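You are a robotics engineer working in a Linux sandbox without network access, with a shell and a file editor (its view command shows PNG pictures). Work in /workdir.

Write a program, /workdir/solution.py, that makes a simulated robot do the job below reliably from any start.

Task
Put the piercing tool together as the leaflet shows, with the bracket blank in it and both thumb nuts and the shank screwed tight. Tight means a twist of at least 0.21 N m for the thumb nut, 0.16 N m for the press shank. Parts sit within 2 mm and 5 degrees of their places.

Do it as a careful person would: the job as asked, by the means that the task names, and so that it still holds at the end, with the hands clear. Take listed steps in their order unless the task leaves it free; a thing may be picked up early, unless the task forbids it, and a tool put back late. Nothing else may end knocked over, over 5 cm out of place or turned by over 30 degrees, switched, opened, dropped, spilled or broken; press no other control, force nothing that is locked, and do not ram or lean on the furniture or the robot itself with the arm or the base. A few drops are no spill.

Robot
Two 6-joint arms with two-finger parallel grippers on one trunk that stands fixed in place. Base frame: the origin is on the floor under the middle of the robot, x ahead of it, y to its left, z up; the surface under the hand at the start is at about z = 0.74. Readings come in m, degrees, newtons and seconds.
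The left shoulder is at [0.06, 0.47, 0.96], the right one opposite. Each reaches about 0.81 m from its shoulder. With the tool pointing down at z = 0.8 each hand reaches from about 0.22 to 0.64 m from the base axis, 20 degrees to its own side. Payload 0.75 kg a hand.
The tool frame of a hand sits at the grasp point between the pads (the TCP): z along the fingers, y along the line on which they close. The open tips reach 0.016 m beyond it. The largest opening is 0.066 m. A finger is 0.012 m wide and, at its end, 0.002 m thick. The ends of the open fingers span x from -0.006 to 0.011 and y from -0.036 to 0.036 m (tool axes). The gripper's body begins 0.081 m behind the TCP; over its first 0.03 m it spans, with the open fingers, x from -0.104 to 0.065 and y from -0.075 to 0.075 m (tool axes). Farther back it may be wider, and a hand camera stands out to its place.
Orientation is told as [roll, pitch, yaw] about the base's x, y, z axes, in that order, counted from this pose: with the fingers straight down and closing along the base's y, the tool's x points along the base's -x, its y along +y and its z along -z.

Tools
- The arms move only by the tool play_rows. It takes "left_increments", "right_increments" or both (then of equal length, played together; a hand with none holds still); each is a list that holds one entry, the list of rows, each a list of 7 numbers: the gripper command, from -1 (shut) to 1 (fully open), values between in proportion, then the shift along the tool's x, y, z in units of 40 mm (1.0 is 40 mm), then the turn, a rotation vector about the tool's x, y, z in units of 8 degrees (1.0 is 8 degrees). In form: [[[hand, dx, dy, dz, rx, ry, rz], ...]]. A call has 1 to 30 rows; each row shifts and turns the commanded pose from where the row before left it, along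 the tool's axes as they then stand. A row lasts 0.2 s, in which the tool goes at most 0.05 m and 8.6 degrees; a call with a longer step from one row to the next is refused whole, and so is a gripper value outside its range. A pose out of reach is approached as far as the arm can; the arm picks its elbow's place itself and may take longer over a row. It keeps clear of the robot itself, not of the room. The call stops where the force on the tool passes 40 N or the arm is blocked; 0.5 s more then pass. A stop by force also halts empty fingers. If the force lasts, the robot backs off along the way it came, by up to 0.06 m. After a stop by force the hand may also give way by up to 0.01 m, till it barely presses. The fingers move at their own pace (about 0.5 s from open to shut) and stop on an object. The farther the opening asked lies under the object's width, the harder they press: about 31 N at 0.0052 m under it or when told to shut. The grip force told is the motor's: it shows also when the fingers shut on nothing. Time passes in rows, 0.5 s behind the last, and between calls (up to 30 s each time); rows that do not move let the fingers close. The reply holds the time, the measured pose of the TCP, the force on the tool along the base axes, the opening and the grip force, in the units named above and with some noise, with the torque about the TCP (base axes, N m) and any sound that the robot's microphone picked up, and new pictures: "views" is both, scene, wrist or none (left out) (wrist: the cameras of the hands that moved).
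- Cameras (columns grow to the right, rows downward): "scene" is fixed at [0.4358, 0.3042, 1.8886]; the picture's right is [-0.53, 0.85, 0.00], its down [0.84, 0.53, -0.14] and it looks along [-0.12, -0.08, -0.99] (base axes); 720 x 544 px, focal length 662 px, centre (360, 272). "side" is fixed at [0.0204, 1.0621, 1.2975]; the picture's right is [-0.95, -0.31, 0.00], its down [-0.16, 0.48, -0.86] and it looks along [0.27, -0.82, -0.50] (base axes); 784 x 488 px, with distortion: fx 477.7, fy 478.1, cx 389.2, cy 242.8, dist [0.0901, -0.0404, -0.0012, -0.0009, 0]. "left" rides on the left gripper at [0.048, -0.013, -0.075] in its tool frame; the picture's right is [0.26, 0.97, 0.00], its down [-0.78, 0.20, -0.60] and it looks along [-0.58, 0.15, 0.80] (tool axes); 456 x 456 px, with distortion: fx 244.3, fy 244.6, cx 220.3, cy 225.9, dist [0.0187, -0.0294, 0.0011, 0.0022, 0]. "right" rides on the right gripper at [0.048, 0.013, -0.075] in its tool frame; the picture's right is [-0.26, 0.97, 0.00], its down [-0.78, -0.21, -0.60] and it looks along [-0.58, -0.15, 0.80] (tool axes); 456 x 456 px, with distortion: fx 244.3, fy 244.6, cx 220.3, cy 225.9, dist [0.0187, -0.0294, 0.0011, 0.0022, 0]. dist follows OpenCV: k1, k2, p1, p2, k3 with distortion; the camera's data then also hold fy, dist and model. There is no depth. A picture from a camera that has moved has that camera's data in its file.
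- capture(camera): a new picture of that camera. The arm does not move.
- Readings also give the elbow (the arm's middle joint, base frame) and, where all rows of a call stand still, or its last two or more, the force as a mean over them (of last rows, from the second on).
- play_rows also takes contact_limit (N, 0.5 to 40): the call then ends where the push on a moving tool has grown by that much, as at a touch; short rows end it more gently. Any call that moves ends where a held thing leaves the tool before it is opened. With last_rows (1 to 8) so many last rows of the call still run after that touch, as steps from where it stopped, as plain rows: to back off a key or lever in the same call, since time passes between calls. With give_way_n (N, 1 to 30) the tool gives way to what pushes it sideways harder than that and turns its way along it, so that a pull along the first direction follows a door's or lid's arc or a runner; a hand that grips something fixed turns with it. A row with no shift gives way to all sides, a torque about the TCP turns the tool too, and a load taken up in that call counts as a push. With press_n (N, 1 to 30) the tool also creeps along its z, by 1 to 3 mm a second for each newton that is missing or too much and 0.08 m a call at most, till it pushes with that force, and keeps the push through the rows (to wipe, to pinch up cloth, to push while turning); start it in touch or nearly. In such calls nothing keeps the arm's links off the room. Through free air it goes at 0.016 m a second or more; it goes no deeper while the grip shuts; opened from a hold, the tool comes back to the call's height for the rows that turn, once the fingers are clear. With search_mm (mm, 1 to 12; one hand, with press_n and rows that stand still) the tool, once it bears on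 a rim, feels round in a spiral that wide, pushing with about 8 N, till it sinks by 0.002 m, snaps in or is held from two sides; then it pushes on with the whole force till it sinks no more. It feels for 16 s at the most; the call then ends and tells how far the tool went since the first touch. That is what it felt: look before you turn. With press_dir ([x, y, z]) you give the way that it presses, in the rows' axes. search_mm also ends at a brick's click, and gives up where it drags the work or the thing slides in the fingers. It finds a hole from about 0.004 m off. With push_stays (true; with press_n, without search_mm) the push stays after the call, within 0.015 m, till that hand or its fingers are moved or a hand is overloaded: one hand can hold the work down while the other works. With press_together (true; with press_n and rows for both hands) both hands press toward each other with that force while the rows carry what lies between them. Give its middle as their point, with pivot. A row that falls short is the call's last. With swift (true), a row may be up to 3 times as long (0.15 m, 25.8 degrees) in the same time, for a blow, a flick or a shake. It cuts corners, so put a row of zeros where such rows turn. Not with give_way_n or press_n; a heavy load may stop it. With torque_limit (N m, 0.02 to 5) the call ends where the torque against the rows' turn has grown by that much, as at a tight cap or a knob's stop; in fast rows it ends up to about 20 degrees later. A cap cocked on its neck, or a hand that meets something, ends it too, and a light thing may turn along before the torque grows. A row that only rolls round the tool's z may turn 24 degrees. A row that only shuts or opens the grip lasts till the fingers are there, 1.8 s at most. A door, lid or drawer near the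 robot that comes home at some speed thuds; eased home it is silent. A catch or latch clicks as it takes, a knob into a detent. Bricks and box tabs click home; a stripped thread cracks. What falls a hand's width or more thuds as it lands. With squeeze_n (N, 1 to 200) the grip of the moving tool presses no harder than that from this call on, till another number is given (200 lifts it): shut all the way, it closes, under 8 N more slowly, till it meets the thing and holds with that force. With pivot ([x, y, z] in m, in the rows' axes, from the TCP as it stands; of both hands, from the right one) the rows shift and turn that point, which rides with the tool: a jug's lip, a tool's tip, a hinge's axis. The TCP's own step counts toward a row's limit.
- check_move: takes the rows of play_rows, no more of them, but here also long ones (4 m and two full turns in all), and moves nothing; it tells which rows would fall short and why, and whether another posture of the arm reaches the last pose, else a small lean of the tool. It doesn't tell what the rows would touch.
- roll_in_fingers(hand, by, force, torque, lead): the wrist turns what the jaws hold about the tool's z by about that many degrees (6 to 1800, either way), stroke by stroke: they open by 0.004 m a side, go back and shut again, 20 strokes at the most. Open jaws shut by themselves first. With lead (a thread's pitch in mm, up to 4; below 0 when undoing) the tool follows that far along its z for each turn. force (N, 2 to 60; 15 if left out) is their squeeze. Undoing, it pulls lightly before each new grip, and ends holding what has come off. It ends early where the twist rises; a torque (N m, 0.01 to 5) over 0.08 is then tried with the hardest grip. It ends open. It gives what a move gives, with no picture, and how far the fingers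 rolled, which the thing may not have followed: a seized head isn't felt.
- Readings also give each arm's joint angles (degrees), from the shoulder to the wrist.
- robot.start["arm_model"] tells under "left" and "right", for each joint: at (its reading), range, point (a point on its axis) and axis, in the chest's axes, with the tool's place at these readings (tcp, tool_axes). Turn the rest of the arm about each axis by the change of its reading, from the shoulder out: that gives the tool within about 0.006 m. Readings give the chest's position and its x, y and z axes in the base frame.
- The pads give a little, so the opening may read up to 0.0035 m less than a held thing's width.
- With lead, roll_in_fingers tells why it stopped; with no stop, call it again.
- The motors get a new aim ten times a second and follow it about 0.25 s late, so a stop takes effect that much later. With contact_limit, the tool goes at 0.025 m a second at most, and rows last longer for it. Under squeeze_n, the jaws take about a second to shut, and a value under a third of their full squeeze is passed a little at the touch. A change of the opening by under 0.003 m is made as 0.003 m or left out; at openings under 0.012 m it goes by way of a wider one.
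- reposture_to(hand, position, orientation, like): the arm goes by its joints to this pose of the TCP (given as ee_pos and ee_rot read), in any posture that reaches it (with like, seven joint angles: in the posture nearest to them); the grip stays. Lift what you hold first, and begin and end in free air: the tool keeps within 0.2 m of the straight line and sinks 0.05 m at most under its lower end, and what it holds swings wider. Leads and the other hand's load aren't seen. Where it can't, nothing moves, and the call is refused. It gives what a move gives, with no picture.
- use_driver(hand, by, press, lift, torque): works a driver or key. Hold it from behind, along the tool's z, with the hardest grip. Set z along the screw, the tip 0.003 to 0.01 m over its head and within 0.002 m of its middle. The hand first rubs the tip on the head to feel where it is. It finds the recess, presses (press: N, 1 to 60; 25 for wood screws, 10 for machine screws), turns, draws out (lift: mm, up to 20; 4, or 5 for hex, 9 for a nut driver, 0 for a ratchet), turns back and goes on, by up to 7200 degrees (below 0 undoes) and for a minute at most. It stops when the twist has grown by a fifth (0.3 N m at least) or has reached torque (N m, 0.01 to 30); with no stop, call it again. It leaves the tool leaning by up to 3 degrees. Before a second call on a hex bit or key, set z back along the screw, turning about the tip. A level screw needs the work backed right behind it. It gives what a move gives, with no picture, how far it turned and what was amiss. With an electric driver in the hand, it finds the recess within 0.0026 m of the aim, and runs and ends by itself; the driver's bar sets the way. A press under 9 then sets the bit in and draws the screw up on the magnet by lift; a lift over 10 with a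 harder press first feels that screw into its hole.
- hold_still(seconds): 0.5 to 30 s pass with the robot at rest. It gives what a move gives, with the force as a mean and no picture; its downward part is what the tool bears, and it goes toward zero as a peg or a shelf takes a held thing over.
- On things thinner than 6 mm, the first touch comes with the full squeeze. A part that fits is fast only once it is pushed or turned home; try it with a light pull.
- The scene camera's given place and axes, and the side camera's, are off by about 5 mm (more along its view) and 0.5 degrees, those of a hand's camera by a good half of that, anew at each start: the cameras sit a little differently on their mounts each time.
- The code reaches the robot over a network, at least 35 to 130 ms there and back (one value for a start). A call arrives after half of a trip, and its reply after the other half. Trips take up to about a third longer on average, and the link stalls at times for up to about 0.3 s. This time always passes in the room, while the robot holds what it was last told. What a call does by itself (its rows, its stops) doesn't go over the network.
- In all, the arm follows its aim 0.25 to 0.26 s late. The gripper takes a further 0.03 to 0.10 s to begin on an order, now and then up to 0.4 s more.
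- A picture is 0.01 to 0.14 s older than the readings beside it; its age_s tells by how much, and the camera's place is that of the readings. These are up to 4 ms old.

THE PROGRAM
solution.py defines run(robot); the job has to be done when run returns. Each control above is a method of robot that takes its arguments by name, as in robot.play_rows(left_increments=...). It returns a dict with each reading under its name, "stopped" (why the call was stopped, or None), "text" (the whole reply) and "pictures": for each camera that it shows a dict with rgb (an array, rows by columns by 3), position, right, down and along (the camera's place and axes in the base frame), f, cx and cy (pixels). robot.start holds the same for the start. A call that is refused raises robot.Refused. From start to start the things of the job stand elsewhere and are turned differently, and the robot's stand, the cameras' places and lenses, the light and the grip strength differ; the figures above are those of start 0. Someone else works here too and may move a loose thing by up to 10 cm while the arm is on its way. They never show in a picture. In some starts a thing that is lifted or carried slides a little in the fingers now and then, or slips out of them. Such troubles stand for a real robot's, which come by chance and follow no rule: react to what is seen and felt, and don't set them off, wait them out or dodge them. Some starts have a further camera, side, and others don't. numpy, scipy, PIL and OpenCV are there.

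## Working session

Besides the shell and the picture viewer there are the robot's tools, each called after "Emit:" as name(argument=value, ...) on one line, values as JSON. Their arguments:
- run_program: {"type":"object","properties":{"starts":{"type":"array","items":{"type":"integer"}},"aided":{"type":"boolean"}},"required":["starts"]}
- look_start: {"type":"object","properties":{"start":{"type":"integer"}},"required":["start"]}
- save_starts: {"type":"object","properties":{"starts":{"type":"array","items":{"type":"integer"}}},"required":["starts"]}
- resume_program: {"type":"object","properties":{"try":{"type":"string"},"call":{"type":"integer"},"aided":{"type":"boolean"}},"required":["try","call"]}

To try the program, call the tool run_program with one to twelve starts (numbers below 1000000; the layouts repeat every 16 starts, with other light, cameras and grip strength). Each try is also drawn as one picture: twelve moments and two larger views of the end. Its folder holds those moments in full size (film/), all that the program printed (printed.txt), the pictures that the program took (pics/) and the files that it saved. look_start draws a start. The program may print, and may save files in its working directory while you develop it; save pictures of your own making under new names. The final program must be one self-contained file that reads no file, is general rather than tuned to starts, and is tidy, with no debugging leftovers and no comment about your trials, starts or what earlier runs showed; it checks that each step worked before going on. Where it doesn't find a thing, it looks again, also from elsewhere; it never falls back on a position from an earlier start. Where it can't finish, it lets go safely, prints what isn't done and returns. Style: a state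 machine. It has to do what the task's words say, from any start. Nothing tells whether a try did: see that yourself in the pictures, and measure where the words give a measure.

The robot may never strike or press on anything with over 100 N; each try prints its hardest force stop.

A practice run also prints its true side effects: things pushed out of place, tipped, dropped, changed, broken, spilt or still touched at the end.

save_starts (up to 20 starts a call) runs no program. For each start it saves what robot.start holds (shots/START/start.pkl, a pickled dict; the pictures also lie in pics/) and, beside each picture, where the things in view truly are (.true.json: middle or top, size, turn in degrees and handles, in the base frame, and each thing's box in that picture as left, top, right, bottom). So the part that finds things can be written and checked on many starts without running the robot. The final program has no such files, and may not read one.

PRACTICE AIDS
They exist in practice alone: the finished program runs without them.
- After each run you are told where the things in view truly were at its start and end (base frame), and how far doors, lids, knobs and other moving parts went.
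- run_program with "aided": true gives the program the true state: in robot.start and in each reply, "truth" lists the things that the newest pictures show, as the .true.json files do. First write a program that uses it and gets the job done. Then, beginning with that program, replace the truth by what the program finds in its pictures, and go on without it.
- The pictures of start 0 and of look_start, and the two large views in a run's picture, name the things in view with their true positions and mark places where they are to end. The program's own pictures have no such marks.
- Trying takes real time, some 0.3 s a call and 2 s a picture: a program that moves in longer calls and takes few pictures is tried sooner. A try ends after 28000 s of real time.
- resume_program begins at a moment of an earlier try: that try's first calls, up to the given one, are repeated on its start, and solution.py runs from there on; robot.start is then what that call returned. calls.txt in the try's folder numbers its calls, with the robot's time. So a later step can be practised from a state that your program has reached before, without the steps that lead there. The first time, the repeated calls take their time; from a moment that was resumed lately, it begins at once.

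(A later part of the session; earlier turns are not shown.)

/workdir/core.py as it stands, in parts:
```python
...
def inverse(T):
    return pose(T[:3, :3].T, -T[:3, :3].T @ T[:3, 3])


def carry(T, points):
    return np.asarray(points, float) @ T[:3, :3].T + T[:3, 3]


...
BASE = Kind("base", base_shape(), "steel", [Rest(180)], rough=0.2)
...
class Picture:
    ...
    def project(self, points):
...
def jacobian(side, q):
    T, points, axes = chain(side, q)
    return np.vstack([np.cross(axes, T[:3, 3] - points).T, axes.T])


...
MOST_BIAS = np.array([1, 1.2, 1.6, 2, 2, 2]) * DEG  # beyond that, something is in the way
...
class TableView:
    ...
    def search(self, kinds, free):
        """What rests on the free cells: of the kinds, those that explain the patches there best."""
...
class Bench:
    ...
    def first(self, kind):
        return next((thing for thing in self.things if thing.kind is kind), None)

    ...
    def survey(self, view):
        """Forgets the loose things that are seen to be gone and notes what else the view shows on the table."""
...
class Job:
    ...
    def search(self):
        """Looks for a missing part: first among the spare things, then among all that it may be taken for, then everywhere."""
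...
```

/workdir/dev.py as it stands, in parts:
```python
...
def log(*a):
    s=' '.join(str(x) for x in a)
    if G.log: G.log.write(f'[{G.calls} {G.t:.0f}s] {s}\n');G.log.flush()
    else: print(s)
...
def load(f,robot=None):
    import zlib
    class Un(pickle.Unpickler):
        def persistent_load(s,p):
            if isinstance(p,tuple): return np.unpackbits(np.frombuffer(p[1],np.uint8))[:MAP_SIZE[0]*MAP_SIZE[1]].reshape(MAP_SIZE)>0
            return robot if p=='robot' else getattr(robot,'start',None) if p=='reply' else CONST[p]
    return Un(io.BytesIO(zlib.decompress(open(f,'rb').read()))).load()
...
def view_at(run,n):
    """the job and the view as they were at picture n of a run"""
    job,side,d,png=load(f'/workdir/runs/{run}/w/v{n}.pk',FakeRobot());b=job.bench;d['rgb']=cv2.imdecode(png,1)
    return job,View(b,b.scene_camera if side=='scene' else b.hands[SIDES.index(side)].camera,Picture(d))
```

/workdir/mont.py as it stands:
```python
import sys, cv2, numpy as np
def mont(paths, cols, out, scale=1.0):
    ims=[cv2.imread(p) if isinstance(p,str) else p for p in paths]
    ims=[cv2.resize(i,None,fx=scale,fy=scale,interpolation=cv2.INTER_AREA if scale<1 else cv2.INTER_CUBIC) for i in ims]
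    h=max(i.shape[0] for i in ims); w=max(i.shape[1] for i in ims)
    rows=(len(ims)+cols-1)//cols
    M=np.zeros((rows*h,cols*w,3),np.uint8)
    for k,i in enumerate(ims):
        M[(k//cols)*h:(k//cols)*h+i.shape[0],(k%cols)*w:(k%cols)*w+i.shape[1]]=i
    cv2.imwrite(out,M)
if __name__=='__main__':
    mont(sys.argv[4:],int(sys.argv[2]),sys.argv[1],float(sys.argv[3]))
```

```bash
cd /workdir && awk '/^\[(8[4-9][0-9]|9[0-8][0-9]) /' runs/038_start71/log.txt | grep -v "see.*plate\|see.*base\|mean\|roll [0-9]" | grep "move\|reply\|plan\|start_thread\|regrip" | cut -c1-135 | tail -42; python - <<'E'
import pickle,numpy as np
np.set_printoptions(precision=1,suppress=True)
for r in pickle.load(open('/workdir/runs/038_start71/rec.pkl','rb')):
    if r['call'] in(880,905,930,960,985,991,993,1027): print(r['call'],np.degrees(r['goal']),np.degrees(r['q']),np.degrees(r['aim']))
E
grep -n "ELBOW_STRAIGHT\|def strain" -A1 src/s40* | head
```

```text
[881 1432s] STATE start_thread thumb nut on the right cpu 110
[882 1433s]    move l 3.4 off [-1.3  0.7  3.  -0.  -0.1 -0.2] F [-4.7  4.9  5.9] b [ 0.1 -1.2  1.6  0.1 -1.6  0.1] 
[883 1435s]    move l 6.2 off [-1.2  0.7  6.  -0.   0.  -0.3] F [-4.9  5.2 10.6] b [ 0.2 -1.2  1.6  0.1 -1.3  0.1] 
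[885 1437s]    move l 2.0 off [-0.2  0.  -1.9  0.   0.  -0.4] F [-1.4  0.2 -2.4] b [ 0.2 -1.2  1.6  0.1 -1.6  0.2] 
[886 1438s]    move l 3.4 off [-0.2  0.  -3.3  0.   0.1 -0.4] F [-1.9  2.5 -5.2] b [ 0.2 -1.2  1.6  0.1 -1.7  0.2] 
[887 1439s]    move l 4.8 off [-0.2 -0.  -4.8  0.2  0.2 -0.4] F [-2.6  2.9 -7.6] b [ 0.2 -0.9  1.6  0.1 -1.6  0.2] 
[888 1440s]    move l 6.3 off [-0.3  0.1 -6.3  0.1  0.1 -0.1] F [12.4 -9.7 -1.9] b [ 0.2 -1.1  1.6  0.1 -1.8  0.1] 
[889 1440s]    move l 7.8 off [-0.3  0.1 -7.8  0.  -0.  -0.1] F [ 3.3 -3.1 -6.5] b [ 0.2 -1.2  1.6  0.1 -2.   0.1] 
[890 1441s]    move l 0.0 off [ 0.1 -0.  -0.2 -0.2 -0.2  0. ] F [ 7.9 -6.8  5. ] b [ 0.2 -1.2  1.6  0.1 -1.7  0. ] 
[896 1447s] STATE regrip thumb nut on the right cpu 111
[897 1448s]    move l 0.0 off [-1.7  1.5 -0.1  0.5  0.5  0. ] F [0.4 0.9 0.6] b [ 0.2 -1.2  1.6  0.1 -1.5  0. ] 
[900 1453s]    move l 5.5 off [-3.4  0.8 -1.6  0.8  0.4  0.3] F [-1.7  1.8 -1.6] b [-0.  -1.2  1.6  0.2 -1.3 -0.2] 
[901 1454s]    move l 3.8 off [-1.4  0.2 -0.4  0.4  0.  -0.1] F [ 0.  -0.6 -0.3] b [-0.1 -1.2  1.6  0.3 -1.2 -0.2] 
[903 1456s]    move l 0.0 off [ 0.1  0.1 -0.1 -0.1 -0.1 -0. ] F [ 3.7 -4.   6.6] b [-0.1 -1.2  1.6  0.3 -1.3 -0.2] 
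[920 1469s] STATE regrip thumb nut on the right cpu 111
[921 1470s]    move l 0.0 off [-1.7  1.5 -5.   0.4  0.4  0. ] F [ 4.6 -3.9  0.2] b [-0.1 -1.2  1.6  0.3 -1.5 -0.2] 
[925 1477s]    move l 8.1 off [-2.4  1.4 -4.   0.4  0.7 -0.1] F [-3.5  3.5 -0.6] b [-0.1 -1.2  1.6  0.2 -1.5 -0.2] 
[926 1478s]    move l 4.9 off [-2.4  1.4 -3.7  0.4  0.7 -0.1] F [-4.1  2.9 -0.9] b [-0.1 -1.2  1.6  0.1 -1.4 -0.1] 
[927 1478s]    move l 4.6 off [-1.8  1.7 -2.7  0.5  0.5 -0.1] F [-5.1  4.2 -0.7] b [-0.1 -1.2  1.6  0.1 -1.4 -0.1] 
[928 1479s]    move l 3.6 off [-1.7  1.6 -2.5  0.4  0.4 -0.1] F [-3.7  3.5 -0.8] b [-0.1 -1.2  1.6  0.2 -1.3 -0.1] 
[929 1480s]    move l 3.4 off [-1.6  1.6 -2.5  0.4  0.5 -0.1] F [-3.3  4.3 -0.3] b [-0.1 -1.1  1.6  0.2 -1.3 -0.1] 
[930 1481s]    move l 3.3 off [-1.6  1.6 -2.4  0.4  0.4 -0.1] F [-3.5  3.2 -0.1] b [-0.1 -1.1  1.6  0.2 -1.2 -0. ] 
[931 1481s]    move l 3.3 off [-0.4  0.7 -3.   0.1  0.1 -0.1] F [ 3.4 -3.4  0.4] b [-0.1 -1.2  1.6  0.2 -1.4 -0. ] 
[932 1482s]    move l 3.0 off [-0.4  0.8 -3.1  0.2  0.1 -0.1] F [ 3.7 -3.5  0.1] b [-0.1 -1.2  1.6  0.2 -1.5  0. ] 
[934 1484s]    move l 0.0 off [-0.2  0.8  0.4 -0.  -0.1  0.1] F [ 1.7 -1.3  3.6] b [-0.1 -1.2  1.6  0.2 -1.7  0. ] 
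[951 1498s] STATE regrip thumb nut on the right cpu 111
[952 1499s]    move l 0.0 off [-1.8  1.1 -2.   0.3  0.5  0. ] F [ 1.4 -1.5  0.5] b [-0.1 -1.2  1.6  0.2 -1.6  0. ] 
[955 1504s]    move l 8.5 off [-2.2  3.7 -6.5  0.7  0.9  0.3] F [-5.8  6.  -0.2] b [ 0.  -1.1  1.6  0.1 -1.6 -0.1] 
[956 1505s]    move l 7.8 off [-1.1  3.  -2.4  0.8  0.4  0.3] F [-4.8  3.5 -1.4] b [ 0.  -1.1  1.6  0.3 -1.4 -0.2] 
[957 1506s]    move l 4.1 off [-3.6  0.4 -4.4  0.5  0.6 -0.2] F [ 5.8 -5.7 -0.7] b [-0.1 -1.1  1.6  0.2 -1.5 -0.2] 
[958 1507s]    move l 5.6 off [-3.3  1.1 -3.   0.4  0.8 -0.2] F [-2.6  3.5 -1. ] b [-0.1 -1.1  1.6  0.1 -1.4 -0.1] 
[959 1507s]    move l 4.6 off [-0.3  1.9 -1.8  0.5  0.1  0.1] F [-0.4  0.7 -0.5] b [-0.1 -1.1  1.6  0.2 -1.4 -0.2] 
[960 1508s]    move l 2.6 off [-0.8  1.9 -1.5  0.5  0.3  0.1] F [-4.6  3.7 -0.4] b [-0.1 -1.1  1.6  0.3 -1.3 -0.2] 
[961 1509s]    move l 2.6 off [-0.7  1.8 -1.3  0.5  0.2  0.1] F [-3.7  4.1 -0.9] b [-0.1 -1.1  1.6  0.4 -1.2 -0.2] 
[962 1510s]    move l 2.4 off [-0.4 -0.1 -2.7 -0.1  0.1  0.1] F [ 4.9 -3.8  0.6] b [-0.1 -1.1  1.6  0.3 -1.4 -0.3] 
[964 1511s]    move l 0.0 off [ 0.   0.1 -0.1 -0.  -0.1 -0. ] F [ 6.2 -6.2  4.7] b [-0.1 -1.2  1.6  0.4 -1.5 -0.3] 
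[981 1525s] STATE regrip thumb nut on the right cpu 112
[982 1526s]    move l 0.0 off [-2.5  2.2 -3.4  0.6  0.7  0. ] F [-2.6  2.  -0.3] b [-0.1 -1.2  1.6  0.3 -1.4 -0.3] 
[986 1532s]    move l 8.0 off [-2.6  0.7 -1.9  0.3  0.6 -0.3] F [-4.5  3.7 -0.4] b [-0.2 -1.2  1.6  0.3 -1.3 -0.2] 
[987 1533s]    move l 3.3 off [-2.8  1.1 -5.1  0.2  0.7 -0.3] F [ 7.3 -6.3 -1. ] b [-0.2 -1.2  1.6  0.2 -1.4 -0.1] 
[988 1534s]    move l 5.9 off [-2.2  2.  -5.6  0.5  0.6 -0.2] F [ 3.  -2.8 -0.8] b [-0.1 -1.2  1.6  0.2 -1.6 -0. ] 
[989 1535s]    move l 6.3 off [-2.1  2.  -5.6  0.5  0.5 -0.2] F [ 3.5 -3.4 -0.1] b [-0.1 -1.2  1.6  0.2 -1.7  0. ] 
880 [-43.1  56.5  35.2   0.1  88.4 -45.4] [-43.1  55.9  35.1   0.   89.2 -45.2] [-43.3  57.1  33.1   0.1  89.8 -45.5]
930 [ -43.1   56.3   36.     0.2   88.1 -155.5] [ -43.1   56.3   36.5    0.2   88.2 -155.4] [ -43.    56.    33.5    0.1   89.4 -155.4]
960 [ -43.    56.9   35.1   -0.1   88.8 -155.3] [ -42.9   56.9   35.3    0.1   89.1 -155.4] [ -42.8   56.5   32.5   -0.3   90.2 -155.2]
991 [ -43.    56.5   35.9   -0.    88.2 -155.4] [ -43.    56.4   37.2    0.    87.7 -155.3] [ -42.8   56.2   33.3   -0.2   90.1 -155.5]
993 [ -43.    56.4   35.9   -0.    88.2 -155.4] [ -43.    56.4   36.7    0.1   88.6 -155.5] [ -42.8   56.2   33.4   -0.2   90.1 -155.5]
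1027 [-43.   56.1  30.7  -0.2  93.  -45.2] [-42.9  56.1  31.4  -0.2  92.9 -45.3] [-42.8  55.9  28.1  -0.5  94.6 -44.8]
6:ELBOW_STRAIGHT = np.arctan2(UPPER_ARM[0], UPPER_ARM[2])
7-LOWEST_JOINTS = np.array([-120, -70, 20, -130, 15, -168]) * DEG
--
42:    shoulder = (np.arctan2(np.hypot(wrist[..., 0], wrist[..., 1]), wrist[..., 2]) - ELBOW_STRAIGHT
43-                - np.arctan2(FOREARM * np.sin(bend), upper + FOREARM * np.cos(bend)))
44:    elbow = bend + ELBOW_STRAIGHT
45-    cw, sw, cp, sp = np.cos(waist), np.sin(waist), np.cos(shoulder + elbow), np.sin(shoulder + elbow)
--
53:def strain(q):
54-    """What a posture costs: little in the middle of the joints' ranges, infinity beyond them."""
```

```bash
cd /workdir && grep -B3 -A12 "DROP thumb nut" runs/038_start71/log.txt | cut -c1-170 | head -20; grep -h "move l" runs/038_start71/log.txt | awk 'NR%28==0' | sed 's/off.* b / b /' | cut -c1-70 | tail -12
```

```text
[839 1372s]    truth tilt 0 mine 1.0 err [ 3.7  1.6 -0.4] ('ref', array([2.4, 2.7, 0.5]))
[839 1372s] STATE bring thumb nut on the right cpu 106
[840 1375s]    reply play_rows ['heard: thud']
[840 1375s] DROP thumb nut row 7/20 [ 137.  -110.9  119.7]
[842 1377s]    grip l 0.0 -> 0.0 22.4 
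[842 1377s] PRINT Trouble: dropped
[842 1377s] STATE recover thumb nut on the right cpu 106
[844 1379s]    grip l 34.4 -> 34.1 0.1 
[846 1381s]    grip r 34.4 -> 33.8 0.1 
[846 1381s] STATE choose thumb nut on the right cpu 106
[848 1388s]    move l 787.0 off [-5.1 -0.3 -3.5  0.  -0.1  0.3] F [0.1 3.2 0.8] b [ 0.9  0.   0.5 -0.  -0.2  0.3] 
[849 1388s] LANDED thumb nut [355.2 -16.1   7. ] t0 [ 136.8 -108.2    6.9] t0
[849 1388s]    survey849 0.2s + nut(383,22) - 
[849 1388s]    plan nut(477,-195) right lean -0 cost 7.0 stop (0, array([303., -46.,   0.]))
[849 1388s]    plan nut(383,22) left lean -0 cost 3.0 stop None
[849 1388s] STATE pick thumb nut on the right cpu 108
[504 833s]    move l 10.0  b [-0.2 -1.2  1.6  0.2 -1.5 -0.1] 
[563 935s]    move l 3.1  b [-0.2 -0.5  1.1  0.4 -0.7 -0.3] 
[605 1001s]    move l 32.5  b [-0.6 -0.1  0.9  0.7  0.  -1.2] 
[645 1060s]    move l 6.8  b [-0.2 -0.7  1.4  0.2 -0.5  0.1] 
[685 1123s]    move l 3.0  b [-0.5 -0.   0.8  0.6  0.  -1. ] 
[736 1206s]    move l 2.1  b [-0.1  0.2  0.4 -0.1 -0.1 -0.4] 
[808 1321s]    move l 0.5  b [-0.1 -0.6  1.5  0.3 -0.8 -0.2] 
[864 1414s]    move l 157.0  b [ 0.1 -1.2  1.6  0.2 -1.2 -0.3] 
[925 1477s]    move l 8.1  b [-0.1 -1.2  1.6  0.2 -1.5 -0.2] 
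[995 1540s]    move l 0.0  b [-0.1 -1.2  1.6  0.2 -1.7  0.1] 
[1057 1632s]    move l 7.1  b [-0.2 -1.2  1.6  0.2 -2.  -0.5] 
[1105 1711s]    move l 0.0  b [-0.1 -1.2  1.6  0.3 -2.  -0.3] 
```

```bash
cd /workdir && cat > t_x.py <<'E'
from dev import *
for run in sys.argv[1:]:
    R=[r for r in pickle.load(open(f'runs/{run}/rec.pkl','rb')) if r['side']=='left']
    o=[]
    for k in range(0,len(R),len(R)//9+1):
        B=R[k:k+len(R)//9+1];v=np.median([jacobian('left',r['q'])[:3]@r['bias'] for r in B],0)*1e3
        o.append(f"{B[0]['call']}:{v[0]:.0f},{v[1]:.0f},{v[2]:.0f}")
    sat=np.mean([(np.abs(r['bias'])>=MOST_BIAS-1e-6).any() for r in R])
    print(run,' '.join(o),f'sat {sat:.2f}')
E
python t_x.py 038_start71 037_start55 037_start59 037_start52 037_start63 032_start21 038_start73; grep -c reposture runs/038_start71/calls.txt; grep "reply" runs/038_start71/log.txt | grep -v thud | head -5 | cut -c1-220
```

```text
038_start71 1:-1,1,-0 140:-3,2,-1 264:-3,1,-2 371:-3,1,-1 488:-4,-0,-1 615:-4,1,-2 714:-3,2,-3 866:1,-1,4 1032:1,-2,4 sat 0.35
037_start55 1:-0,0,-0 94:-1,1,-1 151:-1,0,-1 214:-1,1,-0 269:-1,1,-0 331:-1,-0,-1 396:-0,-1,-0 463:-1,-1,-2 535:-1,-1,-0 sat 0.00
037_start59 1:-1,-0,-0 114:-1,-1,0 210:-1,-1,1 296:-2,-2,1 378:-3,-1,0 472:-3,-1,1 596:-1,0,-2 841:0,-0,-1 1083:0,-0,-2 sat 0.00
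037_start52 1:-1,-1,-1 123:-2,-0,-2 212:-2,-0,-3 299:0,-0,-2 381:0,-0,-2 525:1,0,-1 649:1,1,-3 868:0,1,0 1111:1,1,0 sat 0.00
037_start63 1:-0,1,-1 99:1,2,-1 179:1,2,-0 258:1,3,-1 324:1,1,-1 392:1,1,-1 517:1,1,-1 921:2,-0,-0 1153:4,-1,0 sat 0.00
032_start21 1:-1,1,-0 162:0,-0,-0 291:-0,-1,2 414:0,-1,2 573:0,-1,1 689:0,0,-2 787:1,1,-2 886:2,-0,0 1032:1,1,-1 sat 0.19
038_start73 1:-1,-1,-1 172:-1,-2,-2 300:-0,-1,-1 434:0,-2,1 589:-1,1,0 810:-1,-1,1 939:1,-0,1 1040:1,2,1 1223:3,3,0 sat 0.01
3
[1009 1554s]    reply play_rows ['left hand out of reach, approached as far as the arm can: row 1 (row 1: the arm is stretched; short by 0.0 m and 4.0 degrees)']
```

```bash
cd /workdir && cat > t_d.py <<'E'
from dev import *
from mont import mont
def scenes(run):
    import re
    L=open(f'runs/{run}/log.txt').read().split('\n');out=[]
    for i,l in enumerate(L):
        if 'STATE choose' in l:
            for m in L[i+1:i+12]:
                r=re.search(r'survey(\d+)',m)
                if r: out.append(int(r.group(1)));break
    return out
def pair(run,n):
    S=scenes(run);return max(s for s in S if s<n),min(s for s in S if s>n)
if __name__=='__main__':
  I=[]
  import re
  n18=[int(l[1:].split()[0]) for l in open('runs/027_start18/log.txt') if 'PRINT Trouble' in l];print(n18)
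  for run,n in (('038_start64',102),('038_start64',277),('038_start69',252),('038_start67',128),('027_start18',n18[-1])):
    a,b=pair(run,n);j,va=view_at(run,a);j,vb=view_at(run,b)
    A,B=(np.log(cv2.GaussianBlur(v.picture.rgb,(0,0),0.8)+8) for v in(va,vb));d=B-A;print(run,a,b,np.median(d,(0,1))*100,np.percentile(np.abs(d).max(2),[50,90,99])*100)
    d=np.abs(d-np.median(d,(0,1))).max(2)
    c=vb.picture.project(carry(inverse(vb.camera.pose),j.bench.first(BASE).middle)[None])[0].astype(int);s=np.s_[max(c[1]-75,0):c[1]+75,max(c[0]-100,0):c[0]+100]
    I.append(np.vstack([vb.picture.rgb[s][...,::-1],np.dstack([np.clip(d[s]*500,0,255)]*3)]).astype(np.uint8))
  mont(I,5,'v/a.png',1.5)
E
python t_d.py
```

```text
[476, 2184]
038_start64 88 113 [-0.  0. -0.] [ 1.2  2.8 15.7]
038_start64 261 303 [ 0. -0.  0.] [ 1.2  2.8 10.3]
038_start69 239 259 [-0. -0. -0.] [0.8 2.1 4.8]
038_start67 114 143 [-0. -0. -0.] [1.3 3.9 9.7]
027_start18 2102 2196 [0. 0. 0.] [ 2.1  5.4 11.8]
```

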